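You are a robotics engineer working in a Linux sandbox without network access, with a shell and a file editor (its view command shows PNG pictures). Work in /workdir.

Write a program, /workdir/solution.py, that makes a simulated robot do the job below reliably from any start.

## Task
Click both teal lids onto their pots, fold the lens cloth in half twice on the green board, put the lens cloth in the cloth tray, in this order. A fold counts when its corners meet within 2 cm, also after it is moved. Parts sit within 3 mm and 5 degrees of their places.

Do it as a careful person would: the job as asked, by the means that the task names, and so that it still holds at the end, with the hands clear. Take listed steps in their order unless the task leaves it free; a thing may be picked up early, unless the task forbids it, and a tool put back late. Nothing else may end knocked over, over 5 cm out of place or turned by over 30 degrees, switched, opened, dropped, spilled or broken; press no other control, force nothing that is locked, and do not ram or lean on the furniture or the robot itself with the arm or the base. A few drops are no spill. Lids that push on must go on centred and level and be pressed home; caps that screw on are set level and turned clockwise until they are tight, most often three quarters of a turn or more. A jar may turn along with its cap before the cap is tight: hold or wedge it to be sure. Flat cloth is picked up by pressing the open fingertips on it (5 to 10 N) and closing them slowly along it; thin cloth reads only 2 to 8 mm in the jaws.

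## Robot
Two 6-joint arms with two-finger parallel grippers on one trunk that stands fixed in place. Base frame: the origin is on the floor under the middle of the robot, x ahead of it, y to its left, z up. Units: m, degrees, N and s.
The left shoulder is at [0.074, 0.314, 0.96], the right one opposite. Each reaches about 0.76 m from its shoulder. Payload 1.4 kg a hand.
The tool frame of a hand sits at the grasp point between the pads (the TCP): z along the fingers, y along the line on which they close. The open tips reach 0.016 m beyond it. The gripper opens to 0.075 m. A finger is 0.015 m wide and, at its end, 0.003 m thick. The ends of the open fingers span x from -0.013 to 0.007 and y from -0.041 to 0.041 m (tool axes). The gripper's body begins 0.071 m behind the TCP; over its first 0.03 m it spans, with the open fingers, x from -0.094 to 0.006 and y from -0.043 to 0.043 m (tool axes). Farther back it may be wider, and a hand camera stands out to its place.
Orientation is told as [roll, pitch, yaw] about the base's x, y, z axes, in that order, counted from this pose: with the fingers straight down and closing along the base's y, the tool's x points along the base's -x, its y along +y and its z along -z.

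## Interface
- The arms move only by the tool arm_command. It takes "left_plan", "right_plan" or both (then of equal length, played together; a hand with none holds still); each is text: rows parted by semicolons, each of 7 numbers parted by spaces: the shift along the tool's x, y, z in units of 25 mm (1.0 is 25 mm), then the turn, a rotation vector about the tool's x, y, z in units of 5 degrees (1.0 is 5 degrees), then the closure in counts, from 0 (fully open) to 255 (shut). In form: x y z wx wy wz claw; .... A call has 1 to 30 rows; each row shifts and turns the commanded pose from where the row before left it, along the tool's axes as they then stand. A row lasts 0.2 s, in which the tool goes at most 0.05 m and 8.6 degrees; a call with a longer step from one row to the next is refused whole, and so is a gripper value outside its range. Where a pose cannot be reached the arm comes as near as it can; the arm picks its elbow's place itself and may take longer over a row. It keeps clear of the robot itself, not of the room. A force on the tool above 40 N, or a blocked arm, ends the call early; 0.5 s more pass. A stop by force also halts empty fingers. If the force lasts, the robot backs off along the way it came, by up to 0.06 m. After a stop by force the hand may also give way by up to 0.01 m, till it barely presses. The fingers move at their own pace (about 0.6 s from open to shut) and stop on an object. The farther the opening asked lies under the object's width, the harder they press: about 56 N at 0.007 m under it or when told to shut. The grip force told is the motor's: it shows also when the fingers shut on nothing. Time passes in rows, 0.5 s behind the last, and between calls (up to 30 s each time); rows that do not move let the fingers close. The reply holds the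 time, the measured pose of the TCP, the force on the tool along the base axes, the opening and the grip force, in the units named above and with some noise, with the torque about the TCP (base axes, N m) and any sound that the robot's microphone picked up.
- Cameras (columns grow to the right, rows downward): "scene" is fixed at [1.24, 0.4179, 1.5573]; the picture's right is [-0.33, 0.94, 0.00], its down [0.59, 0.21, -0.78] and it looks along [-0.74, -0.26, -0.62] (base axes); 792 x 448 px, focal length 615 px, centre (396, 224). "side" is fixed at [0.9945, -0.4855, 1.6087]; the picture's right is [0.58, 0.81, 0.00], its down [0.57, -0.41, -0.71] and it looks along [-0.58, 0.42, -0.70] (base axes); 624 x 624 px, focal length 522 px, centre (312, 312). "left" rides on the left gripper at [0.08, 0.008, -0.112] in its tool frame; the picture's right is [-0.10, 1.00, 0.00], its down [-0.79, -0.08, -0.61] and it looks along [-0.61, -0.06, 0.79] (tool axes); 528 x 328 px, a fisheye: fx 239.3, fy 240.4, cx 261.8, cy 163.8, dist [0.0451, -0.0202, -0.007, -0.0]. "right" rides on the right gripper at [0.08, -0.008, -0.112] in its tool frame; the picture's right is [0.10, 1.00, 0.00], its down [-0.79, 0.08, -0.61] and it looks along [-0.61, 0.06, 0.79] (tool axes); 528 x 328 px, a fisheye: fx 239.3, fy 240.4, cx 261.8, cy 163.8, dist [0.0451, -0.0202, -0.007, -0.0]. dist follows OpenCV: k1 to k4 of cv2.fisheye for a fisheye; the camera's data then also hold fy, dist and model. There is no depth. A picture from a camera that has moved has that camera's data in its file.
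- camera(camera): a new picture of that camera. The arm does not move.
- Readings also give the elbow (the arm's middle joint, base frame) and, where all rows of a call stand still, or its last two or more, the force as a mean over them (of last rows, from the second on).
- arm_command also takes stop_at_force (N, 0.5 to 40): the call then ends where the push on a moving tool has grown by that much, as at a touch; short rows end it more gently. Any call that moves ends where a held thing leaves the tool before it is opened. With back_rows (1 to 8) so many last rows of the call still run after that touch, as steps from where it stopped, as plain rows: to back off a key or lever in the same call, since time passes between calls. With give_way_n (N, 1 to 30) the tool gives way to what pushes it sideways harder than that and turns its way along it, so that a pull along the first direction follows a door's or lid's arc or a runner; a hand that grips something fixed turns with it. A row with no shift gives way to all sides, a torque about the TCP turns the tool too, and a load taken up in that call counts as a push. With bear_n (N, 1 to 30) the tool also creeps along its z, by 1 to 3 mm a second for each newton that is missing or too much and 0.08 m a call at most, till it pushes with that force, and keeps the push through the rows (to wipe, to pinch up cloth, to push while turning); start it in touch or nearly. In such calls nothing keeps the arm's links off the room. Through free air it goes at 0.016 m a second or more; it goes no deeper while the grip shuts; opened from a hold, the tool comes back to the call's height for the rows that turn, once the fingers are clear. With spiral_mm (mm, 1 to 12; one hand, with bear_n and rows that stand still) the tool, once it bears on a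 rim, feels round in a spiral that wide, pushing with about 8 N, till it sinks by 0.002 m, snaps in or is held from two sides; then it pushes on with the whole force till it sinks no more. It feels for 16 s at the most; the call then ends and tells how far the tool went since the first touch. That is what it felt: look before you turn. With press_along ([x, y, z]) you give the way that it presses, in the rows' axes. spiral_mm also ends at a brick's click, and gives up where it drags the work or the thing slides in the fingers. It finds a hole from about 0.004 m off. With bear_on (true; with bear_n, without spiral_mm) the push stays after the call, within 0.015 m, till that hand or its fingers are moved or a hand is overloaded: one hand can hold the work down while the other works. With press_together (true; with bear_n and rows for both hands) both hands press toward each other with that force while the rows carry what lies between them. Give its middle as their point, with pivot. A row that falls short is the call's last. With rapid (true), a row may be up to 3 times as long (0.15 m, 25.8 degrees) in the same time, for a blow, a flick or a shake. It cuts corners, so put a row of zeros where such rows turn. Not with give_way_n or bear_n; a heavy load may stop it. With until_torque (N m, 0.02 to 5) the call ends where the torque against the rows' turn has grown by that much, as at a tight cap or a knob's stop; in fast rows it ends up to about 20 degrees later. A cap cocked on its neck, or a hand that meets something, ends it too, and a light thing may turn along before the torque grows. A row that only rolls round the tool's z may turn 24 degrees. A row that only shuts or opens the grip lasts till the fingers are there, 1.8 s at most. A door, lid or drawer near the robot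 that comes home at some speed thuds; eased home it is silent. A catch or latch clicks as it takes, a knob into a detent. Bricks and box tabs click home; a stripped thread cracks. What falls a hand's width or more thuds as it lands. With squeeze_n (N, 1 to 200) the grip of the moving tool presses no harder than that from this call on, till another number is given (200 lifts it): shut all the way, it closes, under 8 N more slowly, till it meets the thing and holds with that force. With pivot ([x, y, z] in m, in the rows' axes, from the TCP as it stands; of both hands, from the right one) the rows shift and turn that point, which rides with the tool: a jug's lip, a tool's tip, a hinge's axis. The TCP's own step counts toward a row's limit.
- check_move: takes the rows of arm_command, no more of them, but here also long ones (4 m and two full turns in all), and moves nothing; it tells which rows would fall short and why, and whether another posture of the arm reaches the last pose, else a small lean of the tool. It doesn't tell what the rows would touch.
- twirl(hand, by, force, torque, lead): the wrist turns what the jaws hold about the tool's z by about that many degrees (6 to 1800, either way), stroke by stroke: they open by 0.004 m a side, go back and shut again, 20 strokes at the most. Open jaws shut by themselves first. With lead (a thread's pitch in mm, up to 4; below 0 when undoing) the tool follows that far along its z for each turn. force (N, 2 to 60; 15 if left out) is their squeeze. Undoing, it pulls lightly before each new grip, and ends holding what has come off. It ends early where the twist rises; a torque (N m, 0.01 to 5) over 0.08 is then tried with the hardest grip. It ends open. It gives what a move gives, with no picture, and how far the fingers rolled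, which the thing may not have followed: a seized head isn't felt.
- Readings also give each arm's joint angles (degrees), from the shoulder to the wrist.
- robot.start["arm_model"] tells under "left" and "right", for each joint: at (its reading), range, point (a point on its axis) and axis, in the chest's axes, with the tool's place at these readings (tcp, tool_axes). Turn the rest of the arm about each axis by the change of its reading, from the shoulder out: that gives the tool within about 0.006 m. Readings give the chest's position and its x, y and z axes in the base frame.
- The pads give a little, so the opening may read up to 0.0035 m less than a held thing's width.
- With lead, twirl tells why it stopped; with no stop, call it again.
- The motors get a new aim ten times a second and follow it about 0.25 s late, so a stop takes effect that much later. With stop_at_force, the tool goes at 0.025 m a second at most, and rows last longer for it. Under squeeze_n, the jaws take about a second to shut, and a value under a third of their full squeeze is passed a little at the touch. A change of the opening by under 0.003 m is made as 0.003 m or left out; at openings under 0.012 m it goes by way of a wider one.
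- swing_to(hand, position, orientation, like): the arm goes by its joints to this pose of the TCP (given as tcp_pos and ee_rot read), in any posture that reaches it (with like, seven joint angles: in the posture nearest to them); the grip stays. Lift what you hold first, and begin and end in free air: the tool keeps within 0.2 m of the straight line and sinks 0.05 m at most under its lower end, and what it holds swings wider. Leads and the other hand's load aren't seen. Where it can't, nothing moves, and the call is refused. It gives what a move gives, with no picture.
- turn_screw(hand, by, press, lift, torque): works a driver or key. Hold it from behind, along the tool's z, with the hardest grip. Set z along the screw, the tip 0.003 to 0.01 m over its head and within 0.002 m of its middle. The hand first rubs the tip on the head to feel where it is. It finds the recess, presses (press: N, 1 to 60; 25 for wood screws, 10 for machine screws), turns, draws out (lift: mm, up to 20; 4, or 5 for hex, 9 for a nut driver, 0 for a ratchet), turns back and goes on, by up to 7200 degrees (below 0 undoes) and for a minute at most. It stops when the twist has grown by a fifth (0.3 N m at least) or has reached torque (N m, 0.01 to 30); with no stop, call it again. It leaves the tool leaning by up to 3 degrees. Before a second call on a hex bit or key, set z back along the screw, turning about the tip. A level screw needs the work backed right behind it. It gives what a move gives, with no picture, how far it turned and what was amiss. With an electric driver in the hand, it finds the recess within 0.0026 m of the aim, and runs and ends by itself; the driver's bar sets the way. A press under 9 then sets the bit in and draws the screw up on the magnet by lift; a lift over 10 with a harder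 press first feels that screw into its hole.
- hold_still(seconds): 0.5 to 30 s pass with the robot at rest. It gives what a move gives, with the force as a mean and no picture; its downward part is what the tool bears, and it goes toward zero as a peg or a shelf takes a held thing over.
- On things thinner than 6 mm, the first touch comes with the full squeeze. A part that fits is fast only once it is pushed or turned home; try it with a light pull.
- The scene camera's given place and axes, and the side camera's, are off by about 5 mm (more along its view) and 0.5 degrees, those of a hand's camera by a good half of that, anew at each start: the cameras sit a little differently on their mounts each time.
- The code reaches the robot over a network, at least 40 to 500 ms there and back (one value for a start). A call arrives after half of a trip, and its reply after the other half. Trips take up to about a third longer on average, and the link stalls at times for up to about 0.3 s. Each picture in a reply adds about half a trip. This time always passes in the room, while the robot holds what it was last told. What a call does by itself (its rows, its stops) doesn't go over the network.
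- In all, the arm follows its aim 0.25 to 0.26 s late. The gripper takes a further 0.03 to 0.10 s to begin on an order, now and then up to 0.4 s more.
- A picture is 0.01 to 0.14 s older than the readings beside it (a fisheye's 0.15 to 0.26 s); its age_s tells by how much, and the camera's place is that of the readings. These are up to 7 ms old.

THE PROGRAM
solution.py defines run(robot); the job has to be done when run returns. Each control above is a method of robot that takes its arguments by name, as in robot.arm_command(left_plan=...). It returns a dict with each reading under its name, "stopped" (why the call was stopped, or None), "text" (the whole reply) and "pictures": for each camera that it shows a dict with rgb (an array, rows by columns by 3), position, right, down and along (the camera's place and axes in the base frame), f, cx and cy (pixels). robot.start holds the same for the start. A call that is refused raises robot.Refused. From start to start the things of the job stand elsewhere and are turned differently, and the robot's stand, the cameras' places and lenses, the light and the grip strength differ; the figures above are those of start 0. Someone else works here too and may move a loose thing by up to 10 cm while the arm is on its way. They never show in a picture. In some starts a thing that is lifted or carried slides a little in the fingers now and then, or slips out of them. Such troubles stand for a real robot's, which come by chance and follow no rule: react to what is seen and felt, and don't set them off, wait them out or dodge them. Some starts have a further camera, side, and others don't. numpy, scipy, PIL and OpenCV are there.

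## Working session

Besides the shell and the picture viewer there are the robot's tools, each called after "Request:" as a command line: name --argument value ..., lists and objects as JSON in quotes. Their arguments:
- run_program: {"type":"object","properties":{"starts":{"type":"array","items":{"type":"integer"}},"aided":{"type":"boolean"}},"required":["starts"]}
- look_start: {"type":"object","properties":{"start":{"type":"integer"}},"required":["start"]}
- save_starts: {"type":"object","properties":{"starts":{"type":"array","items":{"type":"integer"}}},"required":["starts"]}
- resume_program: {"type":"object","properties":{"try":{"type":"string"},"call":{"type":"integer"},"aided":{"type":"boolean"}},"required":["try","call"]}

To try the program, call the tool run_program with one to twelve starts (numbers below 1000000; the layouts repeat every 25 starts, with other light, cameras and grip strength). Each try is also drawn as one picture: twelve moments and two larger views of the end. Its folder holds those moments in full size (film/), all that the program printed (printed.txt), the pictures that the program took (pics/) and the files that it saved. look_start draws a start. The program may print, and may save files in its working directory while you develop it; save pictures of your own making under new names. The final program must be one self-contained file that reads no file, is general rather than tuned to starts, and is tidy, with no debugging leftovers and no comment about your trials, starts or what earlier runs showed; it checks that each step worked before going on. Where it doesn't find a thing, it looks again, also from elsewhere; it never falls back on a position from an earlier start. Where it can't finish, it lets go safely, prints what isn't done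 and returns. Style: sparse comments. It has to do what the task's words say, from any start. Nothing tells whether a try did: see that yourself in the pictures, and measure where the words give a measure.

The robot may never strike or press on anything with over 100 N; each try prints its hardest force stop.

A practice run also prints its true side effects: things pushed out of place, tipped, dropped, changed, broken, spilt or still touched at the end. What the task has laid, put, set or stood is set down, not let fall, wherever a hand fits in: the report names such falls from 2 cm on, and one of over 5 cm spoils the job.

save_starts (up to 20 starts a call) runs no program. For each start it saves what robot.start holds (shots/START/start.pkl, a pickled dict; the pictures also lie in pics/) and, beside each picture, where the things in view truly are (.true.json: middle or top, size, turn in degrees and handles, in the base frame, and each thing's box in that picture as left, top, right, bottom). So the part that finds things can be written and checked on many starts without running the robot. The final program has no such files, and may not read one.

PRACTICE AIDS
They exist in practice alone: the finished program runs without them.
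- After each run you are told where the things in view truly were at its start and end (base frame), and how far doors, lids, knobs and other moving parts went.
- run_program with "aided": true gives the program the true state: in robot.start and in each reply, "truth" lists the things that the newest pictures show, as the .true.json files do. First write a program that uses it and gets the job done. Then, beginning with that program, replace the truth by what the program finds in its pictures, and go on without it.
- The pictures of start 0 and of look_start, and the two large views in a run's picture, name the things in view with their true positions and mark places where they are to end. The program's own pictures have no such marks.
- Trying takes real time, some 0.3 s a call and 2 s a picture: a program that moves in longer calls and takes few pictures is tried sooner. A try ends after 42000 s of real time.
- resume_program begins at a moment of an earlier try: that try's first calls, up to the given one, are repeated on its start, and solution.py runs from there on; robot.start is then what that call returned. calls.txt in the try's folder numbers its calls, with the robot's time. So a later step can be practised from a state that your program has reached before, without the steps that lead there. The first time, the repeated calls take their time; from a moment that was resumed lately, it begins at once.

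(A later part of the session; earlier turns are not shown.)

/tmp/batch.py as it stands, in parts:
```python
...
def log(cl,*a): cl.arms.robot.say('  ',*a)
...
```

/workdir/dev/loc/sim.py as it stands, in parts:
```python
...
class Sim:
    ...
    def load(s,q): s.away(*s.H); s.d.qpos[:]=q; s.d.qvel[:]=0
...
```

```bash
cd /workdir/dev; cat src/c_lids.py; python3 st.py - 145
```

```text
# ---------------------------------------------------------------- finding lids, pots and the tray

LID_RADIUS, LID_HEIGHT = 0.026, 0.013
POT_RADIUS, POT_Z, POT_GAP = 0.0222, 0.798, 0.080
LOOSE_Z, HOME_Z = TABLE_Z + LID_HEIGHT, 0.803
LEFT_SIDE = Plan((0.25, -0.2), (0.78, 0.6), 0.002)


class Tray(Board):
    half = vec(0.115, 0.115)
    floor, rim = 0.754, 0.770


def stencil(plan, reach):
    size = int(reach / plan.cell)
    return (np.indices((2 * size + 1,) * 2)[::-1].transpose(1, 2, 0) - size) * plan.cell


def mean_under(image, weights):
    return cv2.filter2D(np.asarray(image, np.float32), -1, weights / np.abs(weights).sum(),
                        borderType=cv2.BORDER_CONSTANT)


def find_tray(view):
    """The square that is grey within and wood without."""
    image, seen = BENCH.draw(view, view.smooth(), 0.76)
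    grey, offsets = np.clip(hues(image)[1], -0.35, 0.0) * seen, stencil(BENCH, 0.2)
    best, tray = 0.12, None
    for yaw in range(-45, 45, 3):
        beyond = Tray((0, 0), yaw).beyond(offsets)
        bands = [((low < beyond) & (beyond < high)) * 1.0 for low, high in ((-0.025, 0), (0, 0.02))]
        shares = [mean_under(seen, band) for band in bands]
        inner, outer = (mean_under(grey, band) / (share + 0.05) for band, share in zip(bands, shares))
        score = (inner - outer) * (np.minimum(*shares) > 0.5) * (inner > -0.15) * (BENCH.xy[..., 1] > 0.15)
        if score.max() > best:
            best, tray = score.max(), Tray(BENCH.xy.reshape(-1, 2)[score.argmax()], yaw)
    return tray


def round_tops(view, z, radius, coloured):
    """Middles of the plain round tops of that size and colour at height z, the clearest first."""
    image, seen = LEFT_SIDE.draw(view, view.smooth(), z)
    offsets = stencil(LEFT_SIDE, radius + 0.006)
    ring = np.exp(-((norm(offsets) - radius) / LEFT_SIDE.cell) ** 2)
    core = (norm(offsets) < radius - 0.005) * 1.0
    gx, gy = (cv2.Sobel(np.log(image + 6), -1, *order) / 8 * seen[..., None] for order in ((1, 0), (0, 1)))
    xx, xy, yy = ((a * b).sum(-1) for a, b in ((gx, gx), (gx, gy), (gy, gy)))
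    energy = xx + yy + 0.003
    nx, ny = unit(offsets).transpose(2, 0, 1)
    edges = mean_under((xx - yy) / energy, ring * (nx * nx - ny * ny)) + mean_under(2 * xy / energy, ring * nx * ny)
    score = (edges * 2 / np.pi - mean_under(1 - 0.003 / energy, core)) * seen * coloured(*hues(mean_under(image, core)))
    tops = (score == ndimage.maximum_filter(score, 19)) & (score > 0.34)
    return list(LEFT_SIDE.xy[tops][np.argsort(-score[tops])])


def lids_in(view, z=LOOSE_Z):
    return round_tops(view, z, LID_RADIUS, lambda a, b: a > 0.15)


def pots_in(view):
    return round_tops(view, POT_Z, POT_RADIUS, lambda a, b: (np.abs(a) < 0.17) & (b > -0.22))


def fit_round(view, top, axes, radius, height, spread):
    """Fit a short cylinder's rims to edges; returns its top's middle, its axes and the share of rim found.

    spread tells how far it may lie from the guess along its three axes (m) and about its first two (radians).
    """
    image = view.smooth(0.6)
    outward = np.c_[toward(np.arange(0, 360, 4)).T, np.zeros(90)]
    facing = outward[outward[:, :2] @ unit((axes.T @ (view.p - top))[:2]) > (0.4 if height else 1)]
    own = np.r_[radius * outward, radius * facing - height * UP]
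    ahead = own + 0.001 * np.cross(UP, np.r_[outward, facing])

    def pose(x):
        return top + axes @ (x[:3] * spread[:3]), axes @ rot_exp(np.r_[x[3:] * spread[3:], 0])

    def pixels(x, points=own):
        p, R = pose(x)
        return view.pixel(p + points @ R.T)

    x = np.zeros(5)
    for reach in (6, 4, 2.5, 2):
        guess, steps = pixels(x), np.arange(-reach, reach + 0.01, 0.25)
        normal = unit(pixels(x, ahead) - guess)[:, ::-1] * vec(-1, 1)
        lines, half = guess[:, None] + steps[:, None] * normal[:, None], 0.5 * normal[:, None]
        slope = norm(np.stack([view.sample(image[..., k], lines + half) - view.sample(image[..., k], lines - half)
                               for k in range(3)], -1))
        nearest = steps[(slope * np.exp(-0.5 * (steps / reach) ** 2)).argmax(1)]
        slope *= np.abs(steps - nearest[:, None]) < 0.8
        offset = steps[slope.argmax(1)]
        found = (np.abs(offset) < reach - 0.1) & (slope.max(1) > 3) & view.inside(guess)

        def misses(x):
            return (((pixels(x) - guess) * normal).sum(1) - offset) * found

        x = least_squares(lambda x: np.r_[reach / 4 * np.arctan(4 * misses(x) / reach), 0.7 * x], x).x
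    return (*pose(x), np.mean(found & (np.abs(misses(x)) < 0.8)))


def close_up(view, near, z, lid):
    """Top of the lid or bare pot that a hand's picture shows nearest to where it was thought to be."""
    size = (LID_RADIUS, LID_HEIGHT) if lid else (POT_RADIUS, 0)
    for xy in sorted(lids_in(view, z) if lid else pots_in(view), key=lambda xy: norm(xy - near)):
        top, _, share = fit_round(view, at(xy, z), np.eye(3), *size, vec(0.008, 0.008, 0.005, 0.01, 0.01))
        if share > 0.6 and abs(top[2] - z) < 0.016 and norm(xy - near) < 0.15:
            return top if lid else view.on_level(view.pixel(top), z)
    return None


def views(arms, hand, places):
    """Pictures from the fixed cameras with the hand out of their way, then from the hand over these places."""
    arms.park(hand)
    for name in arms.fixed:
        yield arms.look(name)
    for xy in places:
        arms.swing({hand: overhead(arms, hand, at(xy, TABLE_Z), 0.32)}, rest=2)
        yield arms.look(hand)


def overhead(arms, hand, target, height):
    """A pose in reach from which the hand's camera sees target from as straight above as it can."""
    shift, turn = arms.models[hand].camera_mount()
    now, clear = inverse(hand, *arms.aimed(hand))[0], unit(vec(0, -0.38, 1))
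    own = np.c_[vec(1, 0, 0), np.cross(clear, vec(1, 0, 0)), clear]
    for back in np.arange(0, 0.5, 0.03):
        eye = target + at(-back * toward(heading(hand, target)), height)
        along, poses = unit(target - eye), []
        for yaw in range(-180, 180, 15):
            right = unit(np.cross(at(toward(yaw), 0), along))
            R = np.c_[right, np.cross(along, right), along] @ own.T @ turn.T
            if leeway(hand, eye - R @ shift, R) > 2:
                poses.append((eye - R @ shift, R))
        for pose in sorted(poses, key=lambda pose: np.abs(inverse(hand, *pose)[0] - now).max())[:2]:
            if arms.fits(hand, pose):
                return pose
    raise Trouble("a place to be looked at is out of reach")


LEFT_PLACES = [(0.47, 0.2), (0.42, 0.35), (0.45, 0.05), (0.6, 0.25), (0.47, 0.5)]


def search(arms, hand, places, finder, what):
    for view in views(arms, hand, places):
        found = finder(view)
        if found is not None:
            return found
    raise Trouble(what + " could not be found")


# ---------------------------------------------------------------- putting the lids on

class Lids:
    """Takes each lid with the left hand, leaning as far as its pot's distance asks, and presses it home."""

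    hand = "left"
    OPEN = 0.068

    def __init__(self, arms, board):
        self.arms, self.board = arms, board
        self.set_on, self.pressed = 0, []
        self.holder = self.taken_from = None

    def run(self):
        for _ in range(12):
            bare, covered, loose = self.survey()
            if len(covered) < len(self.pressed):
                self.pressed = [xy for xy in self.pressed if any(norm(xy - p) < 0.03 for p in covered)]
            if len(covered) > len(self.pressed):
                self.press_again(max(covered, key=lambda xy: sum(norm(xy - p) for p in self.pressed)))
            elif bare:
                tilt = self.tilt_for(bare[0])
                top = at(loose[0], self.board.height(loose[0]) + LID_HEIGHT)
                held = self.take(top, tilt, bare + covered + loose[1:])
                if held:
                    self.put_on(held, bare[0], tilt)
            else:
                return
        raise Trouble("a lid would not go onto its pot")

    def reaches(self, pot, tilt, margin):
        R = aim(heading(self.hand, pot), tilt)
        return all(leeway(self.hand, *self.over(at(pot, z), R)) > margin for z in (HOME_Z, HOME_Z + 0.075))

    def tilt_for(self, pot):
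        return next((tilt for tilt in range(20, 40, 2) if self.reaches(pot, tilt, 4)), 40)

    def survey(self):
        """The bare pots, the farthest first, the covered pots and the loose lids."""
        def doubt(pair):
            (a, lid_a), (b, lid_b) = pair
            moved = 0 if self.holder is None else norm((a + b) / 2 - self.holder)
            off = abs(norm(a - b) - POT_GAP)
            return off + moved + 0.02 * (lid_a + lid_b) + (off > 0.008) + (lid_a + lid_b > self.set_on)

        pots = None
        for view in views(self.arms, self.hand, LEFT_PLACES):
            tops = [(xy, False) for xy in pots_in(view)] + [(xy, True) for xy in lids_in(view, HOME_Z)]
            pots = min((pair for pair in combinations(tops, 2) if doubt(pair) < 0.2), key=doubt, default=pots)
            if pots:
                bare, covered = ([xy for xy, lid in pots if lid == wanted] for wanted in (False, True))
                loose = [xy for xy in lids_in(view) if all(
                    norm(view.on_level(view.pixel(at(xy, LOOSE_Z)), HOME_Z)[:2] - p) > 0.03 for p in covered)]
                if loose or not bare:
                    self.holder = np.mean(bare + covered, 0)
                    return sorted(bare, key=lambda xy: -norm(xy - BASE[self.hand][:2])), covered, loose
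        raise Trouble("a lid or its pot could not be found")

    @staticmethod
    def over(top, R):
        """Pose of the hand about a lid with that top, the fingers' ends just above its lower rim."""
        sunk = 0.005 * -R[2, 2] + 0.008 * abs(R[2, 0])
        return top + UP * (max(sunk - 0.0045, 0) - LID_HEIGHT / 2) - R @ vec(-0.001, 0, 0.011), R

    def free_aim(self, top, tilt, others):
        """Axes in reach that keep the fingers and the camera off the neighbours."""
        def merit(twist):
            p, R = self.over(top, aim(heading(self.hand, top) + twist, tilt))
            gaps = [0.012]
            for part, size in (((0, 0.04, 0.01), 0.006), ((0, -0.04, 0.01), 0.006), ((0.08, 0, -0.112), 0.04)):
                point = p + R @ part
                if point[2] - size < HOME_Z:
                    gaps += [norm(point[:2] - xy) - LID_RADIUS - size for xy in others]
                if point[2] - size < BOARD_Z and self.board.beyond(top) > 0:
                    gaps.append(self.board.beyond(point) - size)
            reach = min(leeway(self.hand, p + UP * rise, R) for rise in (0, 0.08))
            return min(reach, 1) + 1000 * min(gaps) - abs(twist) / 40

        return aim(heading(self.hand, top) + max(range(-90, 91, 15), key=merit), tilt)

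    def take(self, top, tilt, others):
        """Grip a lid; returns its top's middle and its axes in the tool frame."""
        arms, hand = self.arms, self.hand
        for _ in range(3):
            R = self.free_aim(top, tilt, others)
            arms.swing({hand: (*self.over(top + 0.08 * UP, R), self.OPEN)}, rest=2)
            seen = close_up(arms.look(hand), top[:2], top[2], lid=True)
            if seen is None:
                return None
            moved, top = norm(seen - top) > 0.02, seen
            if moved:
                continue
            arms.go(hand, self.over(top + 0.02 * UP, R), step=0.03, rest=1)
            seen = close_up(arms.look(hand), top[:2], top[2], lid=True)
            if seen is not None and norm(seen - top) < 0.01:
                break
            arms.go(hand, self.over(top + 0.08 * UP, R))
        else:
            return None
        top = self.taken_from = seen
        arms.settle({hand: self.over(top + 0.015 * UP, R)}, 0.002, 1)
        arms.go(hand, self.over(top, R), step=0.01, rest=1)
        p, Q = arms.pose(hand)
        say_hand(arms, hand, 'at lid'); arms.robot.say('   off', mm(p - self.over(top, R)[0]))  # DEBUG
        arms.grip({hand: 0.0}, squeeze_n=38)
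        arms.go(hand, self.over(top + 0.03 * UP, R), self.over(at(top, 0.865), R), step=0.025, rest=1)
        if self.holding():
            return Q.T @ (top - p) * vec(1, 0, 1), Q.T @ rot_z(bearing(Q[:, 1]) - 90)
        arms.grip({hand: self.OPEN})
        return None

    def holding(self):
        return 0.044 < self.arms.width(self.hand) < 0.056

    def in_hand(self, view, held):
        """Where the lid sits in the fingers now; it may have slid."""
        p, R = view.tool
        fits = []
        for shift in ((0, 0, 0), (4, 0, 0), (-4, 0, 0), (0, 0, 4), (0, 0, -4), (9, 0, 0), (-9, 0, 0)):
            fits.append(fit_round(view, p + R @ (held[0] + held[1] @ shift / 1000), R @ held[1], LID_RADIUS,
                                  LID_HEIGHT, vec(0.003, 0.003, 0.003, 0.01, 0.1)))
            if fits[-1][2] > 0.7:
                break
        top, axes, share = max(fits, key=lambda fit: fit[2])
        self.arms.robot.say('   in hand', mm(held[0]), mm(R.T @ (top - p)), np.round(np.degrees(rot_log((R @ held[1]).T @ axes)), 1), round(share, 2), len(fits))  # DEBUG
        return (R.T @ (top - p), R.T @ axes) if share > 0.5 else held

    def put_on(self, held, pot, tilt):
        arms, hand = self.arms, self.hand
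        target = at(pot, POT_Z)

        def holding_at(rise):
            R = rot_z(heading(hand, target)) @ held[1].T
            return target + UP * (HOME_Z - POT_Z + rise) - R @ held[0], R

        for _ in range(5):
            arms.go(hand, holding_at(0.075), step=0.03, rest=2)
            if not self.holding():
                break
            view = arms.look(hand)
            held, seen = self.in_hand(view, held), close_up(view, target[:2], POT_Z, lid=False)
            if seen is None:
                target[:2] = self.find_pot_again(target)
                continue
            moved, target = norm(seen[:2] - target[:2]) > 0.015, seen
            if not self.reaches(target, tilt, -10):
                break
            if moved:
                continue
            arms.go(hand, holding_at(0.016), step=0.025, rest=1)
            arms.settle({hand: holding_at(0.014)}, 0.0007)
            arms.heard = ""
            arms.go(hand, holding_at(0), step=0.005)
            arms.press({hand: -4 * UP})
            p, R = arms.pose(hand)
            gap = (p + R @ held[0])[2] - holding_at(0)[0][2] - (holding_at(0)[1] @ held[0])[2]
            say_hand(arms, hand, 'set'); arms.robot.say('   gap', mm(gap), mm(p - holding_at(0)[0]), arms.robot.lids())  # DEBUG
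            if gap < 0.0045 and self.holding():
                self.press_home((12, 19))
                arms.grip({hand: self.OPEN - 0.004})
                arms.go(hand, holding_at(0.07), step=0.025)
                self.set_on += 1
                self.pressed += [target[:2]] * ("snap" in arms.heard)
                return
            arms.press({hand: 0})
        self.put_down(held)

    def find_pot_again(self, target):
        for name in self.arms.fixed:
            for xy in pots_in(self.arms.look(name)):
                if norm(xy - target[:2]) < 0.15:
                    return xy
        return target[:2] - 0.03 * toward(heading(self.hand, target))

    def press_home(self, forces):
        """Press in steps till the lid snaps; leaning a little with the fingers spares the soft wrist."""
        arms, hand = self.arms, self.hand
        along = unit(-UP + np.clip(-arms.pose(hand)[1][:, 0][2] - 0.18, 0, 0.2) * at(toward(heading(hand, arms.tip(hand))), 0))
        for force in forces:
            stopped = arms.press({hand: force * along}, pace=2, rest=2)
            say_hand(arms, hand, f'press {force} {arms.heard}')  # DEBUG
            if stopped or "snap" in arms.heard:
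                break
        arms.press({hand: 0}, pace=4)

    def press_again(self, pot):
        """A lid that lies on its pot, but was not heard to click, is pressed from above."""
        arms, hand = self.arms, self.hand
        R = aim(heading(hand, pot), self.tilt_for(pot))
        arms.swing({hand: (*self.over(at(pot, HOME_Z + 0.075), R), self.OPEN)})
        top = close_up(arms.look(hand), pot, HOME_Z, lid=True)
        if top is None or norm(top[:2] - pot) > 0.03:
            return
        arms.heard = ""
        arms.go(hand, (*with_tip_at(top + 0.03 * UP, R), 0.02), with_tip_at(top + 0.006 * UP, R), step=0.015)
        arms.settle({hand: with_tip_at(top + 0.006 * UP, R)}, 0.002, 1)
        self.press_home((19, 25, 31, 37))
        arms.go(hand, with_tip_at(top + 0.06 * UP, R))
        if "snap" not in arms.heard:
            print("A lid was pressed as hard as is safe, but no click was heard.")
        self.pressed.append(pot)

    def put_down(self, held):
        """Set a lid that would not go on back where it lay."""
        arms, hand = self.arms, self.hand
        if self.holding():
            top = self.taken_from
            R = rot_z(heading(hand, top)) @ held[1].T
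            arms.go(hand, (at(top, 0.87) - R @ held[0], R), (top - R @ held[0], R), step=0.025, rest=1)
        arms.grip({hand: self.OPEN})
        p, R = arms.aimed(hand)
        arms.go(hand, (at(p, 0.87), R))
   0 lids@71 pTp s389 F^pp s263 F^p s393 F^p s266 F^p s391 F^p s260 FFpp l l H3[321] Q16[361] Q16[369] TT14[402]| t t603
   2 lids@69 pTTp s347 F^p s226 FFpp l H11[183] Q23[220] Q23[228] TT21[260]| t t403
   3 lids@79 pTp s390 F^p s273 F CRASH t t0
   7 lids@67 pTTp s320 F^p s270 F^mp s392 F^mp s235 F X[228]no further corner is i| t t352
  10 lids@82 pTpp s394 F^ X[145]out of reach in row 1 | pTTT X[200]no corner came out| t t320
  12 lids@91 pTp s391 F^pp s263 FFpp X[198]out of reach in row 1 | pTp s275 F^mp s271 F^p s238 F^p s367 F^p s231 F^p s362 F^mmp X[456]did not spread flat| t t719
  15 lids@107 pTp s366 F^p s255 FFmpp l l H37[215] Q222[253] Q222[261] X[262]the second fold is une| t t400
  16 lids@86 pTp s390 F^p s264 FFpmp l H8[199] Q12[236] Q12[244] TT10[277]| t t391
  17 lids@97 pTp s349 F^p s255 FFpp l H24[192] Q18[229] Q18[237] TT16[271]| t t443
  20 lids@80 pTp s374 F^pp s268 FFpp l H2[202] Q7[240] Q7[248] TT7[278]| t t385
  21 lids@124 pTp s351 F X[163]no further corner is i| ppTTTp s326 F^mmp s253 F^p s373 F^p s227 F X[366]no further corner is i| t t584
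  23 lids@94 pTmp s389 F^pp s266 FFpp l H12[264] Q24[303] Q24[311] TT21[346]| t t477
```

```bash
cd /workdir/dev; cat n.sh cn.sh; ls /workdir/runs | tail -13; grep -h CRASH /workdir/runs/145_start3*/notes.txt /workdir/runs/145_start3*/*/notes.txt 2>/dev/null
```

```text
#!/bin/bash
# n.sh [regex]: compact notes of the newest run(s)
r=$(ls -d /workdir/runs/*_start* | sed 's/.*runs.//; s/_.*//' | sort -n | tail -1); for d in /workdir/runs/${2:-$r}_start*; do grep -E "${1:-.}" $d/notes.txt | sed -e 's/, /,/g' -e 's/runs\[[^]]*\]//g' -e 's/ wx\[[^]]*\] wy\[[^]]*\]//' -e 's/ t[0-9]* */ /' | cut -c1-${C:-170}; done
#!/bin/bash
# cn.sh regex run starts-regex : compact notes, one line per start
python3 /workdir/dev/st.py "$1" $2 | grep -E "^[0-9]+_(${3:-[0-9_]+}) " | sed -e 's/^[0-9]*_//' -e 's/ t[0-9][0-9]* */ /' -e 's/ [lr]:w[0-9.]*//g' -e 's/runs\[[^]]*\]//g' -e 's/ wx\[[^]]*\] wy\[[^]]*\]//' -e 's/ \[\[.*\]\]//' -e 's/ shift.*\] w/ w/' -e 's/\. *[-0-9]*\. *[-0-9]*\.\]//' -e 's/, /,/g' -e "${S:-s/ open [0-9.]*//}" | cut -c1-${C:-140} | awk '$1!=p{printf "\n%s:",$1; p=$1} {$1=""; printf "%s;", $0}' | cut -c1-${L:-1800}; echo
144_start19
145_start0
145_start10
145_start12
145_start15
145_start16
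145_start17
145_start2
145_start20
145_start21
145_start23
145_start3
145_start7
[0] t0 CRASH     ~~~~~~~~~~^^ |   File "solution.py", line 1470, in halve |     shape, corners, middles = self.see("right"), self.far_corners(), {} |                               ~~~~~~~~^^^^^^^^^ |   File "solution.py", line 1152, in see |     arms.swing({hand: overhead(arms, hand, at(Shape(maps).middle if near is None else near, BOARD_Z), 0.3)}) |                       ~~~~~~~~^^^^^^^^^^^^^^^^^^^^^^^^^^^^^^^^^^^^^^^^^^^^^^^^^^^^^^^^^^^^^^^^^^^^^^^^^^^^ |   File "solution.py", line 750, in overhead |     raise Trouble("a place to be looked at is out of reach") | <run_path>.Trouble: a place to be looked at is out of reach | 
```

```bash
cd /workdir/dev; for s in 10 12; do echo == $s; sed -n '/lids \[/,$p' /workdir/runs/145_start$s/notes.txt | sed -e 's/, /,/g' -e 's/runs\[[^]]*\]//g' -e 's/ wx\[[^]]*\] wy\[[^]]*\]//' | cut -c1-210 | head -42; done
```

```text
== 10
[63] t82 lids [([530,281,797],0),([534,361,797],0)]
[69] t88 first tip[-89,-252] a73  c3:5 [[114,-280],[67,-358],[26,-347],[-85,-252]] open 0.24 top 52
[80] t103    pinch r yaw -42 tilt 0.0 shift [0,0] off [-4,-1,5] w 0.0018
[88] t124 trail tip[-37,7] a98  c1:2 dist344 [[-66,-84],[-35,8],[-77,-70],[-59,-343]] open 0.36 top 34 r:w0.0018
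[99] t142    pinch l yaw -49 tilt 7.5 shift [1,0] off [2,-1,8] w 0.008
[111] t162    pinch l yaw -49 tilt 7.5 shift [-2,8] off [-1,-2,7] w 0.0018
[118] t170    stretch [315,328,345,358,372,383,394]
[121] t173 hung span 394 390 [[219,-64],[144,148],[153,-55],[145,-262]] open 0.26 top 249 r:w0.0018 l:w0.0018
[130] t191 flat area 0.46 across 0 tip[50,-58] a89  c0:1 tip[50,-58] a89  c0:1 [[51,-58],[-164,159],[32,-41],[-187,-226]] open 0.45 top 30 l:w0.0018
[139] t191 triangle right tip[50,-58] a89  c0:1 dist274 [[51,-58],[-164,159],[32,-41],[-187,-226]] open 0.45 top 30 l:w0.0018
[140] t193 STOP out of reach in row 1 (row 1: the arm would meet the other arm; short by 0.006 m and 7.0 d [0.0395]
[141] t194 STOP out of reach in row 1 (row 1: the arm would meet the other arm; short by 0.003 m and 4.0 d [0.0395]
[142] t195 STOP out of reach in row 1 (row 1: the arm would meet the other arm; short by 0.005 m and 7.0 d [0.0395]
[143] t195 STOP out of reach in row 1 (row 1: the arm would meet the other arm; short by 0.005 m and 7.0 d [0.0395]
[144] t196 STOP out of reach in row 1 (row 1: the arm would meet the other arm; short by 0.004 m and 7.0 d [0.0395]
[145] t196 SLIP out of reach in row 1 (row 1: the arm would meet the other arm; short by 0.004 m and 7.0 degrees) [[51,-57],[-164,159],[31,-41],[-186,-226]] open 0.45 top 30 l:w0.0018
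[160] t230 first tip[-114,50] a93  c2:19 [[-69,54],[-95,-105],[-102,35],[-31,-19]] open 0.22 top 59
[172] t247    pinch r yaw 1 tilt 12.5 shift [19,-6] off [-2,-1,8] w 0.0021
[180] t266 trail tip[-96,-122] a56  c3:40 dist215 [[-72,-334],[-27,-194],[-59,-369],[-57,-112]] open 0.26 top 47 r:w0.0021
[189] t290 trail tip[-13,-129] a54  c1:8 dist208 [[-76,-333],[-17,-122],[-64,-368],[-44,-134]] open 0.22 top 49 r:w0.0021
[198] t315 trail tip[-21,-135] a121  c1:13 dist197 [[-75,-320],[-34,-136],[-80,-351],[-38,-132]] open 0.2 top 53 r:w0.0021
[200] t320 SLIP no corner came out [[-75,-320],[-34,-136],[-80,-351],[-38,-133]] open 0.2 top 53 r:w0.0021
== 12
[63] t91 lids [([543,271,797],0),([560,192,797],0)]
[69] t98 first tip[-129,-266] a85  c3:6 [[98,-248],[83,-347],[36,-321],[-125,-262]] open 0.27 top 52
[80] t116    pinch r yaw -103 tilt 0.0 shift [-1,-1] off [2,0,4] w 0.0016
[88] t136 trail tip[-95,44] a90  c1:0 dist349 [[-74,-110],[-95,44],[-34,-53],[-58,-317]] open 0.37 top 55 r:w0.0016
[102] t161    pinch l yaw -45 tilt 10.0 shift [-1,0] off [0,1,5] w 0.002
[110] t171    stretch [306,322,339,353,365,375,384,391]
[113] t175 hung span 391 386 [[142,-33],[143,191],[200,-13],[156,-225]] open 0.21 top 269 r:w0.0016 l:w0.002
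[122] t192 flat area 0.45 across 0 tip[43,-6] a87  c2:3 tip[43,-6] a87  c2:3 [[17,-26],[-151,194],[45,-8],[-177,-200]] open 0.47 top 27 l:w0.002
[123] t192 triangle right tip[43,-6] a87  c2:3 dist268 [[17,-26],[-151,194],[45,-8],[-177,-200]] open 0.47 top 27 l:w0.002
[133] t206    pinch r yaw 123 tilt 0.0 shift [-1,-1] off [1,0,7] w 0.0062
[145] t227    pinch r yaw 123 tilt 0.0 shift [-1,0] off [-1,-2,7] w 0.002
[149] t233    stretch [243,256,260,263]
[152] t237 hung span 263 259 [[158,132],[170,139],[185,-141],[198,-130]] open 0.11 top 332 l:w0.002 r:w0.002
[163] t254 flat area 0.89 across 314 tip[118,144] a88  c0:3 tip[99,-169] a89  c3:3 [[117,142],[-144,157],[-149,-149],[96,-169]] open 0.87 top 23 r:w0.002
[172] t267 flat area 0.75 across 314 tip[118,145] a94  c0:3 tip[94,-168] a88  c3:2 [[117,142],[-144,157],[-148,-147],[96,-169]] open 0.88 top 23
[189] t298    pinch l yaw -103 tilt 12.5 shift [0,-1] off [-1,-1,4] w 0.002
[189] t298    pinch r yaw 77 tilt 0.0 shift [2,1] off [1,0,6] w 0.002
[192] t302 hung span 209 204 [[57,191],[36,203],[52,-90],[75,-86]] open 0.1 top 182 l:w0.002 r:w0.002
[193] t304 STOP out of reach in row 5 (row 5: the arm would meet the other arm; short by 0.008 m and 2.0 d [0.002,0.002]
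[194] t305 STOP out of reach in row 1 (row 1: the arm would meet the other arm; short by 0.036 m and 3.0 d [0.002,0.002]
[195] t306 STOP out of reach in row 2 (row 2: the arm would meet the other arm; short by 0.019 m and 1.0 d [0.002,0.002]
[196] t307 STOP out of reach in row 2 (row 2: the arm would meet the other arm; short by 0.027 m and 1.0 d [0.002,0.002]
[197] t308 STOP out of reach in row 1 (row 1: the arm would meet the other arm; short by 0.014 m and 0.0 d [0.002,0.002]
[198] t308 SLIP out of reach in row 1 (row 1: the arm would meet the other arm; short by 0.014 m and 0.0 degrees) [[6,190],[-14,204],[-25,-102],[-30,-109]] open 0.44 top 48 l:w0.002 r:w0.002
[208] t325 first tip[-186,-104] a73  c3:156 [[8,190],[-12,206],[-25,-102],[-30,-109]] open 0.49 top 24
[219] t343    pinch r yaw -2 tilt 0.0 shift [15,8] off [1,-1,6] w 0.002
[227] t361 trail tip[7,-5] a81  c1:18 dist299 [[33,-30],[-10,-10],[-56,-222],[-29,-257]] open 0.32 top 35 r:w0.002
[238] t378    pinch l yaw -69 tilt 35.0 shift [-3,-6] off [-5,-3,5] w 0.0027
[242] t385    stretch [250,264,270,275]
[245] t388 hung span 275 272 [[179,162],[173,159],[169,-66],[179,-122]] open 0.15 top 342 r:w0.002 l:w0.0027
[255] t404 flat area 0.29 across 294 tip[-150,169] a89  c1:4 tip[-44,-105] a97  c2:4 [[-139,148],[-148,165],[-39,-104],[-73,-134]] open 0.36 top 36 l:w0.0027
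[256] t404 triangle right tip[-44,-105] a97  c2:4 dist262 [[-139,148],[-148,165],[-39,-104],[-73,-134]] open 0.36 top 36 l:w0.0027
[266] t425 STOP stopped in row 3 (right hand): the held thing left the tool; the commanded pose is now the [0.0]
[266] t425    pinch r yaw 102 tilt 0.0 shift [2,3] off [-1,-3,6] w 0.0
[277] t440    pinch r yaw 102 tilt 0.0 shift [-5,7] off [-3,-3,6] w 0.002
[282] t447    stretch [229,242,257,266,271]
[285] t451 hung span 271 266 [[197,128],[182,160],[211,17],[153,-173]] open 0.18 top 334 l:w0.0027 r:w0.002
[295] t468 flat area 0.55 across 0 tip[61,-9] a92  c2:3 tip[61,-9] a92  c2:3 [[-176,107],[-132,169],[64,-9],[-152,-168]] open 0.55 top 31 r:w0.002
[296] t468 triangle left tip[61,-9] a92  c2:3 dist264 [[-176,107],[-132,169],[64,-9],[-152,-168]] open 0.55 top 31 r:w0.002
[309] t488    pinch l yaw -46 tilt 35.0 shift [2,-2] off [-2,0,5] w 0.002
[312] t493    stretch [227,234,238]
[315] t497 hung span 238 235 [[93,-92],[145,119],[175,119],[175,-129]] open 0.16 top 345 r:w0.002 l:w0.002
```

```bash
cd /workdir/dev; for s in 0 2 15 16 17 20 23; do echo == $s; grep -E 'flat area|half box|layed|reaches| laid off|quarter box|tray box|STOP' /workdir/runs/145_start$s/notes.txt | sed -e 's/, /,/g' -e 's/runs\[[^]]*\]//g' -e 's/ t[0-9]* */ /' -e 's/ [lr]:w[0-9.]*//g' -e 's/tip\[[^]]*\] a[0-9]* *c.:[0-9]* //g'| awk '/flat area/{f=$0;next} f{print f; f=""} {print}' | awk '!(/quarter box/ && q++)' | cut -c1-175; done
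```

```text
== 0
[286] flat area 0.85 across 323 [[71,180],[-143,146],[-156,-154],[95,-135]] open 0.82 top 19
[308] layed excess -4 box[168,320] at[-73,28] yaw1 rag4 wx[170,168] wy[320,319] pairs [3,-3,0] [2,-2,1] span 314 open 0.48 top 21
[313] layed excess -1 box[168,319] at[-73,31] yaw1 rag4 wx[168,170] wy[321,317] pairs [3,-2,0] [2,-1,2] span 315 open 0.48 top 19
[321] half box[164,319] at[-72,30] yaw1 rag3 wx[170,164] wy[320,320] jut 10 pairs [3,-2,0] [2,-2,2] span 315 open 0.5 top 13
[348] reaches [28,144] [26,150] half 160
[354] laid off [0,0] reach 145 roll -25 GAP 47 rel[[0,-2],[-8,22],[2,-11],[6,-10]] open 0.26 top 34
[361] quarter box[161,161] at[-68,112] yaw1 rag3 wx[162,161] wy[160,160] jut 13 GAP 16 rel[[-3,-5],[-1,5],[0,-1],[4,1]] open 0.26 top 23
[402] tray box[163,161] at[-74,606] yaw6 rag2 wx[164,161] wy[162,160] in tray [1,16] truly [13,8] GAP 14 rel[[-3,-5],[-2,5],[2,0],[4,0]] open 0.26 top 18
== 2
[154] flat area 0.87 across 320 [[76,174],[-225,139],[-193,-130],[107,-137]] open 0.9 top 16
[175] layed excess -2 box[155,323] at[-100,30] yaw1 rag6 wx[158,159] wy[328,313] pairs [3,-10,1] [0,-11,9] span 313 open 0.49 top 20
[183] half box[156,315] at[-102,30] yaw1 rag5 wx[159,158] wy[317,314] jut 8 pairs [-8,-5,-6] [2,-5,9] span 313 open 0.5 top 16
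[208] reaches [25,142] [35,148] half 158
[213] laid off [0,0] reach 143 roll -25 GAP 33 rel[[-9,2],[-2,-1],[4,0],[8,-1]] open 0.25 top 34
[220] quarter box[154,159] at[-104,111] yaw4 rag5 wx[160,154] wy[159,157] jut 10 GAP 23 rel[[-10,-9],[-1,-1],[3,6],[8,4]] open 0.26 top 24
[260] tray box[160,159] at[-65,531] yaw16 rag3 wx[162,160] wy[161,157] in tray [-4,16] truly [9,5] GAP 21 rel[[-8,-7],[-3,-1],[3,4],[8,4]] open 0.26 top 15
== 15
[170] flat area 0.71 across 310 [[-7,188],[-170,152],[-155,-138],[66,-116]] open 0.72 top 24
[202] layed excess 4 box[157,317] at[-68,36] yaw-3 rag7 wx[155,155] wy[320,310] pairs [35,-13,15] [-4,-12,-5] span 312 open 0.49 top 19
[207] layed excess -1 box[158,318] at[-68,31] yaw-2 rag7 wx[154,157] wy[324,310] pairs [35,-12,18] [-5,-14,-3] span 311 open 0.5 top 19
[215] half box[162,317] at[-72,32] yaw-3 rag6 wx[162,161] wy[316,313] jut 10 pairs [30,-11,20] [-4,-15,-3] span 311 open 0.51 top 16
[240] reaches [31,144] [37,218] half 158
[246] laid off [0,1] reach 213 roll 30 GAP 223 rel[[15,-98],[18,122],[-8,-56],[-24,32]] open 0.2 top 64
[253] quarter box[91,240] at[-14,89] yaw5 rag21 wx[101,67] wy[137,160] jut 29 GAP 222 rel[[17,-99],[18,122],[-11,-55],[-25,33]] open 0.2 top 63
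== 16
[146] flat area 0.87 across 315 [[93,158],[-139,146],[-156,-157],[97,-154]] open 0.83 top 21
[152] STOP out of reach in row 16 (row 16: the arm would meet the other arm; short by 0.025 m and 8.0 [0.0445]
[153] STOP out of reach in row 1 (row 1: the arm would meet the other arm; short by 0.026 m and 8.0 d [0.0445]
[154] STOP out of reach in row 1 (row 1: the arm would meet the other arm; short by 0.029 m and 8.0 d [0.0445]
[155] STOP out of reach in row 1 (row 1: the arm would meet the other arm; short by 0.028 m and 8.0 d [0.0445]
[156] STOP out of reach in row 1 (row 1: the arm would meet the other arm; short by 0.028 m and 8.0 d [0.0445]
[158] flat area 0.84 across 314 [[93,158],[-139,146],[-158,-154],[97,-153]] open 0.83 top 20
[191] layed excess -3 box[159,320] at[-64,29] yaw-1 rag6 wx[155,161] wy[318,322] pairs [-2,-4,1] [2,-1,8] span 309 open 0.47 top 20
[199] half box[161,319] at[-65,29] yaw-1 rag3 wx[160,163] wy[318,322] jut 8 pairs [-3,-3,1] [3,-1,8] span 310 open 0.5 top 11
[224] reaches [25,148] [24,153] half 160
[229] laid off [0,0] reach 148 roll -18 GAP 28 rel[[2,4],[-3,4],[-1,-5],[3,-2]] open 0.25 top 30
[236] quarter box[159,162] at[-92,107] yaw5 rag2 wx[162,155] wy[164,153] jut 8 GAP 12 rel[[1,-5],[0,2],[-3,0],[2,2]] open 0.26 top 15
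[277] tray box[159,159] at[-56,550] yaw6 rag3 wx[160,157] wy[157,159] in tray [-5,14] truly [1,1] GAP 10 rel[[0,-3],[0,4],[-3,-1],[2,-1]] open 0.26 top 4
== 17
[163] flat area 0.84 across 320 [[73,175],[-174,104],[-163,-125],[84,-133]] open 0.79 top 17
[184] layed excess 2 box[160,316] at[-99,34] yaw-2 rag6 wx[155,163] wy[312,318] pairs [5,-2,0] [2,-18,16] span 299 open 0.47 top 27
[192] half box[157,316] at[-98,34] yaw-2 rag4 wx[157,159] wy[312,318] jut 12 pairs [4,-3,0] [2,-19,15] span 299 open 0.5 top 16
[216] reaches [27,143] [18,150] half 158
[222] laid off [2,-4] reach 145 roll 2 GAP 30 rel[[5,5],[8,5],[-7,-5],[-5,-5]] open 0.25 top 32
[229] quarter box[154,163] at[-132,103] yaw7 rag4 wx[155,154] wy[164,162] jut 4 GAP 18 rel[[6,-7],[8,3],[-9,2],[-6,2]] open 0.27 top 16
[271] tray box[163,175] at[-102,586] yaw9 rag4 wx[161,167] wy[170,173] in tray [-4,26] truly [-4,9] GAP 16 rel[[4,0],[7,4],[-8,-2],[-4,-2]] open 0.26 top 8
== 20
[161] flat area 0.91 across 318 [[112,143],[-141,147],[-152,-159],[104,-170]] open 0.86 top 18
[167] STOP out of reach in row 19 (row 19: the arm would meet the other arm; short by 0.025 m and 7.0 [0.0456]
[168] STOP out of reach in row 1 (row 1: the arm would meet the other arm; short by 0.028 m and 8.0 d [0.0456]
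[169] STOP out of reach in row 1 (row 1: the arm would meet the other arm; short by 0.029 m and 8.0 d [0.0456]
[170] STOP out of reach in row 1 (row 1: the arm would meet the other arm; short by 0.028 m and 8.0 d [0.0456]
[171] STOP out of reach in row 1 (row 1: the arm would meet the other arm; short by 0.028 m and 8.0 d [0.0456]
[173] flat area 0.91 across 318 [[112,143],[-143,147],[-139,-157],[104,-170]] open 0.88 top 15
[194] layed excess -2 box[163,320] at[-105,30] yaw0 rag5 wx[161,162] wy[320,320] pairs [-2,0,1] [-1,0,-1] span 316 open 0.48 top 20
[202] half box[159,320] at[-104,30] yaw-0 rag3 wx[159,160] wy[320,323] jut 10 pairs [-2,0,1] [-1,-1,-1] span 315 open 0.5 top 11
[227] reaches [29,145] [24,151] half 160
[233] laid off [0,-1] reach 146 roll -25 GAP 12 rel[[-1,1],[0,4],[-1,-4],[2,0]] open 0.26 top 19
[240] quarter box[155,158] at[-117,116] yaw1 rag2 wx[158,154] wy[157,160] jut 15 GAP 7 rel[[0,-3],[1,4],[-1,-3],[0,2]] open 0.26 top 11
[278] tray box[157,176] at[-121,581] yaw7 rag3 wx[159,156] wy[172,179] in tray [-3,35] truly [9,7] GAP 7 rel[[0,-2],[1,4],[-1,-1],[1,-1]] open 0.26 top 5
== 23
[13] STOP stopped in row 6 (left hand): the held thing left the tool; the commanded pose is now the  [0.037]
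[174] flat area 0.96 across 319 [[113,143],[-132,150],[-150,-164],[103,-171]] open 0.87 top 18
[176] STOP out of reach in row 5 (row 5: the arm would meet the other arm; short by 0.005 m and 0.0 d [0.0448]
[177] STOP out of reach in row 1 (row 1: the arm would meet the other arm; short by 0.012 m and 7.0 d [0.0448]
[178] STOP out of reach in row 1 (row 1: the arm would meet the other arm; short by 0.014 m and 7.0 d [0.0448]
[179] STOP out of reach in row 1 (row 1: the arm would meet the other arm; short by 0.011 m and 7.0 d [0.0448]
[180] STOP out of reach in row 1 (row 1: the arm would meet the other arm; short by 0.014 m and 7.0 d [0.0448]
[181] STOP out of reach in row 1 (row 1: the arm would meet the other arm; short by 0.012 m and 7.0 d [0.0448]
[210] STOP out of reach in row 1 (row 1: the arm would meet the other arm; short by 0.023 m and 6.0 d [0.0448]
[211] STOP out of reach in row 1 (row 1: the arm would meet the other arm; short by 0.024 m and 6.0 d [0.0448]
[212] STOP out of reach in row 1 (row 1: the arm would meet the other arm; short by 0.025 m and 6.0 d [0.0448]
[213] STOP out of reach in row 1 (row 1: the arm would meet the other arm; short by 0.024 m and 6.0 d [0.0448]
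[214] STOP out of reach in row 1 (row 1: the arm would meet the other arm; short by 0.032 m and 8.0 d [0.0448]
[216] flat area 0.91 across 313 [[113,143],[-136,151],[-152,-161],[103,-171]] open 0.89 top 13
[217] STOP out of reach in row 1 (row 1: the arm would meet the other arm; short by 0.013 m and 7.0 d [0.0448]
[218] STOP out of reach in row 1 (row 1: the arm would meet the other arm; short by 0.013 m and 7.0 d [0.0448]
[219] STOP out of reach in row 1 (row 1: the arm would meet the other arm; short by 0.012 m and 7.0 d [0.0448]
[220] STOP out of reach in row 1 (row 1: the arm would meet the other arm; short by 0.013 m and 7.0 d [0.0448]
[221] STOP out of reach in row 1 (row 1: the arm would meet the other arm; short by 0.013 m and 7.0 d [0.0448]
[256] layed excess -1 box[162,320] at[-28,31] yaw-1 rag5 wx[160,164] wy[323,312] pairs [-12,-3,1] [-11,-4,0] span 315 open 0.48 top 21
[264] half box[159,319] at[-27,31] yaw-0 rag2 wx[159,162] wy[322,316] jut 10 pairs [-12,-3,2] [-11,-5,0] span 314 open 0.5 top 13
[272] STOP stopped in row 6 (left hand): the force on the tool passed its limit at 44 N (the readings [0.03]
[290] reaches [27,143] [30,152] half 159
[296] laid off [4,-1] reach 147 roll -12 GAP 26 rel[[3,4],[-8,2],[-3,-7],[7,0]] open 0.25 top 32
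[303] quarter box[162,159] at[-56,109] yaw5 rag5 wx[164,160] wy[165,152] jut 8 GAP 24 rel[[2,-5],[-12,-1],[0,0],[9,7]] open 0.26 top 32
[319] STOP stopped in row 6 (left hand): the arm was blocked (hand on something outside); the command [0.0451]
[346] tray box[162,164] at[-39,537] yaw7 rag4 wx[163,159] wy[169,158] in tray [-2,14] truly [24,11] GAP 21 rel[[3,-9],[-11,6],[1,2],[8,1]] open 0.27 top 23
```

```bash
cd /workdir/dev; cat t56.py | head -20; python3 t56.py 145_23:268-276; python3 t56.py 145_23:315-322; grep -m1 'lids \[' /workdir/runs/145_start23/notes.txt; python3 -c "
import pickle;print(pickle.load(open('/workdir/runs/145_start23/board.pkl','rb')))"; grep -E '^\[(272|319)\]' /workdir/runs/145_start23/notes.txt | cut -c1-300; ls /workdir/runs/145_start23 /workdir/runs/145_start23/film
```

```text
import sys
exec(open('v.py').read().split("if __name__")[0])
for a in sys.argv[1:]:
    run,rg=a.split(':'); lo,hi=map(int,rg.split('-')); L=logs(rn(run)); B=boardof(rn(run)); last=None; out=[]
    for n in range(lo,hi+1):
        d=L[n]; T=[t for t in d['truth'] if t['name']=='lens cloth']
        if d['call']!='camera' or not T: continue
        P=np.array(T[0]['own_corners']); P=np.c_[B.local(P),P[:,2]-BOARD_Z]
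        if last is None: k=np.argsort(P[:,1])[2:]
        last=1; tcp=np.array([L[j]['left_tcp_pos'] for j in range(max(1,n-5),n) if 'left_tcp_pos' in L[j]][-1]); t=np.r_[B.local(tcp),tcp[2]-BOARD_Z]
        out.append(f"{n}:{mm(P[k]-t)}".replace(' ',''))
    print(run,*out)
145_23 276:[[51,13,-29],[63,15,-31]]
145_23
[68] t94 lids [([491, 128, 797], 0), ([493, 208, 797], 0)]
(array([ 0.43171181, -0.13788562]), np.float64(0.7182758292459273))
[272] t374 STOP stopped in row 6 (left hand): the force on the tool passed its limit at 44 N (the readings [0.03]
[319] t442 STOP stopped in row 6 (left hand): the arm was blocked (hand on something outside); the command [0.0451]
/workdir/runs/145_start23:
board.pkl
calls.txt
film
film.png
log.jsonl
notes.txt
pics
pics.pkl
printed.txt
solution.py

/workdir/runs/145_start23/film:
00_0s.png
01_39s.png
02_82s.png
03_101s.png
04_162s.png
05_227s.png
06_313s.png
07_371s.png
08_394s.png
09_418s.png
10_456s.png
11_480s.png
```

```bash
cd /workdir/dev; python3 - <<'E'
import json
for l in open('/workdir/runs/145_start23/log.jsonl'):
    d=json.loads(l)
    if 266<=d['n']<=275 or 315<=d['n']<=323:
        if 'left_tcp_pos' in d: print(d['n'],d['call'],d['args'],d['left_tcp_pos'],d['left_ee_rot'],d['left_force'],d['left_joint angles'],d['left_elbow'],(d['stopped'] or '')[:150])
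E
cat v.py | head -30
```

```text
266 arm_command {'left_plan': 4} [0.4372, 0.0611, 0.8106] [-50.5, -31.4, 27.1] [-0.1, -0.1, 0.7] [23.6, 30.0, 0.0, 136.0, -42.1, 76.6, 42.8] [0.1992, 0.2391, 1.189] 
267 arm_command {'left_plan': 1} [0.4321, 0.0634, 0.799] [-50.0, -30.6, 26.7] [0.2, -0.7, 1.5] [23.5, 31.9, 0.0, 136.8, -44.0, 76.2, 42.9] [0.2061, 0.236, 1.1841] 
268 arm_command {'left_plan': 1} [0.4322, 0.0643, 0.7978] [-49.8, -30.5, 26.7] [1.1, -1.3, -0.7] [23.3, 32.0, 0.0, 136.8, -43.9, 76.2, 42.9] [0.2071, 0.2369, 1.1841] 
269 arm_command {'left_plan': 2} [0.4334, 0.0626, 0.7907] [-50.6, -30.7, 27.4] [-1.2, 0.6, 2.6] [23.5, 34.2, 0.0, 136.7, -46.8, 76.4, 43.4] [0.2139, 0.2328, 1.178] 
270 arm_command {'left_plan': 3} [0.4331, 0.0628, 0.79] [-50.5, -30.5, 27.5] [-0.8, 0.8, 3.5] [23.5, 34.3, 0.0, 136.8, -46.8, 76.4, 43.6] [0.2149, 0.2331, 1.1778] 
271 arm_command {'left_plan': 1} [0.4332, 0.0625, 0.7912] [-50.6, -30.6, 27.4] [-0.9, 0.6, 0.5] [23.6, 34.2, 0.0, 136.7, -46.7, 76.3, 43.5] [0.2141, 0.233, 1.1781] 
272 arm_command {'left_plan': 6} [0.436, 0.0536, 0.7914] [-49.6, -30.6, 28.7] [0.9, 0.3, 1.3] [25.6, 34.1, 0.0, 135.4, -45.0, 79.8, 45.2] [0.212, 0.227, 1.1787] stopped in row 6 (left hand): the force on the tool passed its limit at 44 N (the readings are from after the stop); the commanded pose is now the mea
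273 arm_command {'left_plan': 1} [0.4346, 0.0405, 0.7935] [-50.0, -30.2, 28.0] [-0.9, -0.2, -0.1] [27.2, 34.4, 0.0, 134.1, -44.2, 80.1, 46.1] [0.2099, 0.2229, 1.178] 
274 arm_command {'left_plan': 1} [0.4325, 0.036, 0.7915] [-50.0, -30.1, 27.6] [-0.4, 1.1, 2.1] [27.8, 34.9, 0.0, 133.8, -44.4, 80.3, 46.2] [0.2111, 0.2199, 1.1759] 
275 hold_still {'seconds': 0.7} [0.4324, 0.0358, 0.7916] [-50.0, -30.1, 27.6] [-1.1, 0.4, 0.7] [27.8, 34.9, 0.0, 133.8, -44.4, 80.2, 46.3] [0.2111, 0.2199, 1.1759] 
315 arm_command {'left_plan': 1} [0.3701, 0.0561, 0.8041] [-50.2, -29.8, 27.2] [0.5, 1.2, 0.4] [29.9, 25.2, 0.0, 149.7, -50.8, 81.3, 47.4] [0.175, 0.234, 1.1991] 
316 arm_command {'left_plan': 2} [0.3719, 0.0539, 0.7965] [-50.9, -30.3, 27.4] [-2.2, 2.9, 4.3] [30.1, 28.3, 0.0, 149.5, -54.3, 81.4, 47.4] [0.185, 0.227, 1.1931] 
317 arm_command {'left_plan': 3} [0.3715, 0.0543, 0.796] [-50.9, -30.2, 27.4] [-1.0, 1.2, 4.1] [30.0, 28.4, 0.0, 149.5, -54.4, 81.3, 47.5] [0.1858, 0.2272, 1.1921] 
318 arm_command {'left_plan': 1} [0.372, 0.0541, 0.7967] [-50.9, -30.3, 27.4] [-3.1, 2.7, 2.2] [30.0, 28.2, 0.0, 149.5, -54.3, 81.3, 47.4] [0.1859, 0.228, 1.1931] 
319 arm_command {'left_plan': 6} [0.3725, 0.0514, 0.7966] [-48.4, -30.7, 28.6] [-1.6, 2.6, 3.3] [32.1, 26.8, 0.0, 148.5, -50.5, 86.0, 48.8] [0.178, 0.2259, 1.1961] stopped in row 6 (left hand): the arm was blocked (hand on something outside); the commanded pose is now the measured one
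320 arm_command {'left_plan': 1} [0.3729, 0.049, 0.7962] [-48.1, -31.0, 29.3] [-11.9, 15.6, 18.7] [32.9, 26.9, 0.0, 148.3, -50.2, 87.5, 49.4] [0.177, 0.2238, 1.195] 
321 arm_command {'left_plan': 1} [0.3733, 0.0487, 0.7962] [-46.0, -31.8, 28.9] [0.6, -0.7, 1.1] [33.9, 25.8, 0.0, 147.5, -47.1, 89.9, 49.1] [0.172, 0.2249, 1.198] stopped in row 1 (left hand): the force on the tool passed its limit at 44 N (the readings are from after the stop); the commanded pose is now the mea
322 hold_still {'seconds': 0.7} [0.3732, 0.0485, 0.7971] [-46.3, -31.6, 28.9] [-1.3, 0.3, 1.2] [33.7, 25.8, 0.0, 147.5, -47.2, 89.3, 49.1] [0.172, 0.2249, 1.198] 
import os; os.environ.setdefault('MODS','a_geo b_robot c_lids d_see f_cloth')
exec(open('/workdir/dev/dl.py').read())
def pics(run):
    out=[]; f=open(f'/workdir/runs/{run}/pics.pkl','rb')
    while True:
        try: n,c,d=pickle.load(f)
        except Exception: return out
        d['rgb']=cv2.imdecode(d['rgb'],1)[...,::-1].copy(); out.append((n,c,mkview(d)))
def logs(run): return {d['n']:d for d in map(json.loads,open(f'/workdir/runs/{run}/log.jsonl'))}
def boardof(run): return Board(*pickle.load(open(f'/workdir/runs/{run}/board.pkl','rb')))
def rn(a): r,s=a.split('_'); return f'{int(r):03}_start{s}'
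if __name__=='__main__':
    # v.py mode cols size RUN_START:n,n,a-b ...   mode: raw | top (cloth map from above) | crop
    mode,cols,S=sys.argv[1],int(sys.argv[2]),int(sys.argv[3]); ims=[]
    for a in sys.argv[4:]:
        run,ns=a.split(':'); run=rn(run); L=logs(run); B=boardof(run); P=pics(run); want=[]
        for t in ns.split(','):
            if '-' in t: lo,hi=map(int,t.split('-')); want+=[p for p in P if lo<=p[0]<=hi]
            else: want.append([p for p in P if p[0]<=int(t)][-1])
        for n,c,v in want:
            T=[t for t in L[n]['truth'] if t['name']=='lens cloth']; W=float(os.environ.get('W',.5))
            if mode=='raw': im=cv2.resize(v.rgb,None,fx=S/v.width,fy=S/v.width,interpolation=cv2.INTER_AREA)
            elif mode=='top':
                m=T[0]['centre'][:2] if T else B.centre; im,px=topimg(v,m,W/2,z=.762,cell=W/S)
                try:
                    Sh=Shape([cloth_map(v,B)]); cv2.polylines(im,[px(Sh.rim)],True,(0,0,255),1)
                    for t in Sh.tips(): cv2.circle(im,tuple(px(t.place).tolist()),2,(255,255,255),-1)
                except Trouble: pass
                for j,p in enumerate(T[0]['own_corners'] if T else []): w=tuple(px(p).tolist()); cv2.circle(im,w,3,(255,0,0),1); cv2.putText(im,str(j),w,0,.45,(255,0,0),1)
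            else:
```

View /workdir/runs/145_start23/film/07_371s.png

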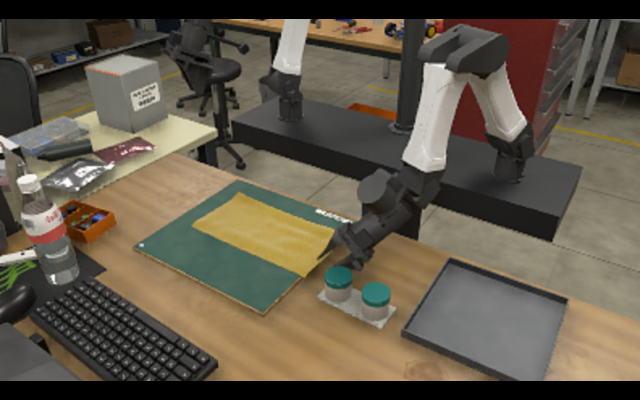

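```bash
cd /workdir/dev; W=.24 PX=330 python3 v.py top 3 420 145_2:220 145_23:303 145_17:229 145_0:361 145_16:236 145_20:240; sed -n 30,45p v.py
```

```text
            else:
                cc=np.array(T[0]['centre'])+vec(0,0,.01); u=v.pixel(cc); k=S/(W*v.focal[0]/norm(cc-v.p))
                if c in HANDS: u=v.pixel(v.tool[0]+v.tool[1]@TIP); k=S/float(os.environ.get("PX",400))
                o=vec(S/2,S*.42); im=cv2.warpAffine(v.rgb,np.c_[k*np.eye(2),o-k*u],(S,int(S*.8)),flags=cv2.INTER_CUBIC)
                for j,p in enumerate(T[0]['own_corners']): w=tuple(np.round((v.pixel(p)-u)*k+o).astype(int).tolist()); cv2.circle(im,w,3,(255,0,0),1); cv2.putText(im,str(j),w,0,.45,(255,0,0),1)
            ims.append(label(im,f'{run[1:].replace("start","")} {n} {c}'))
    grid(ims,min(cols,len(ims)),'/workdir/dev/s1.png')
```

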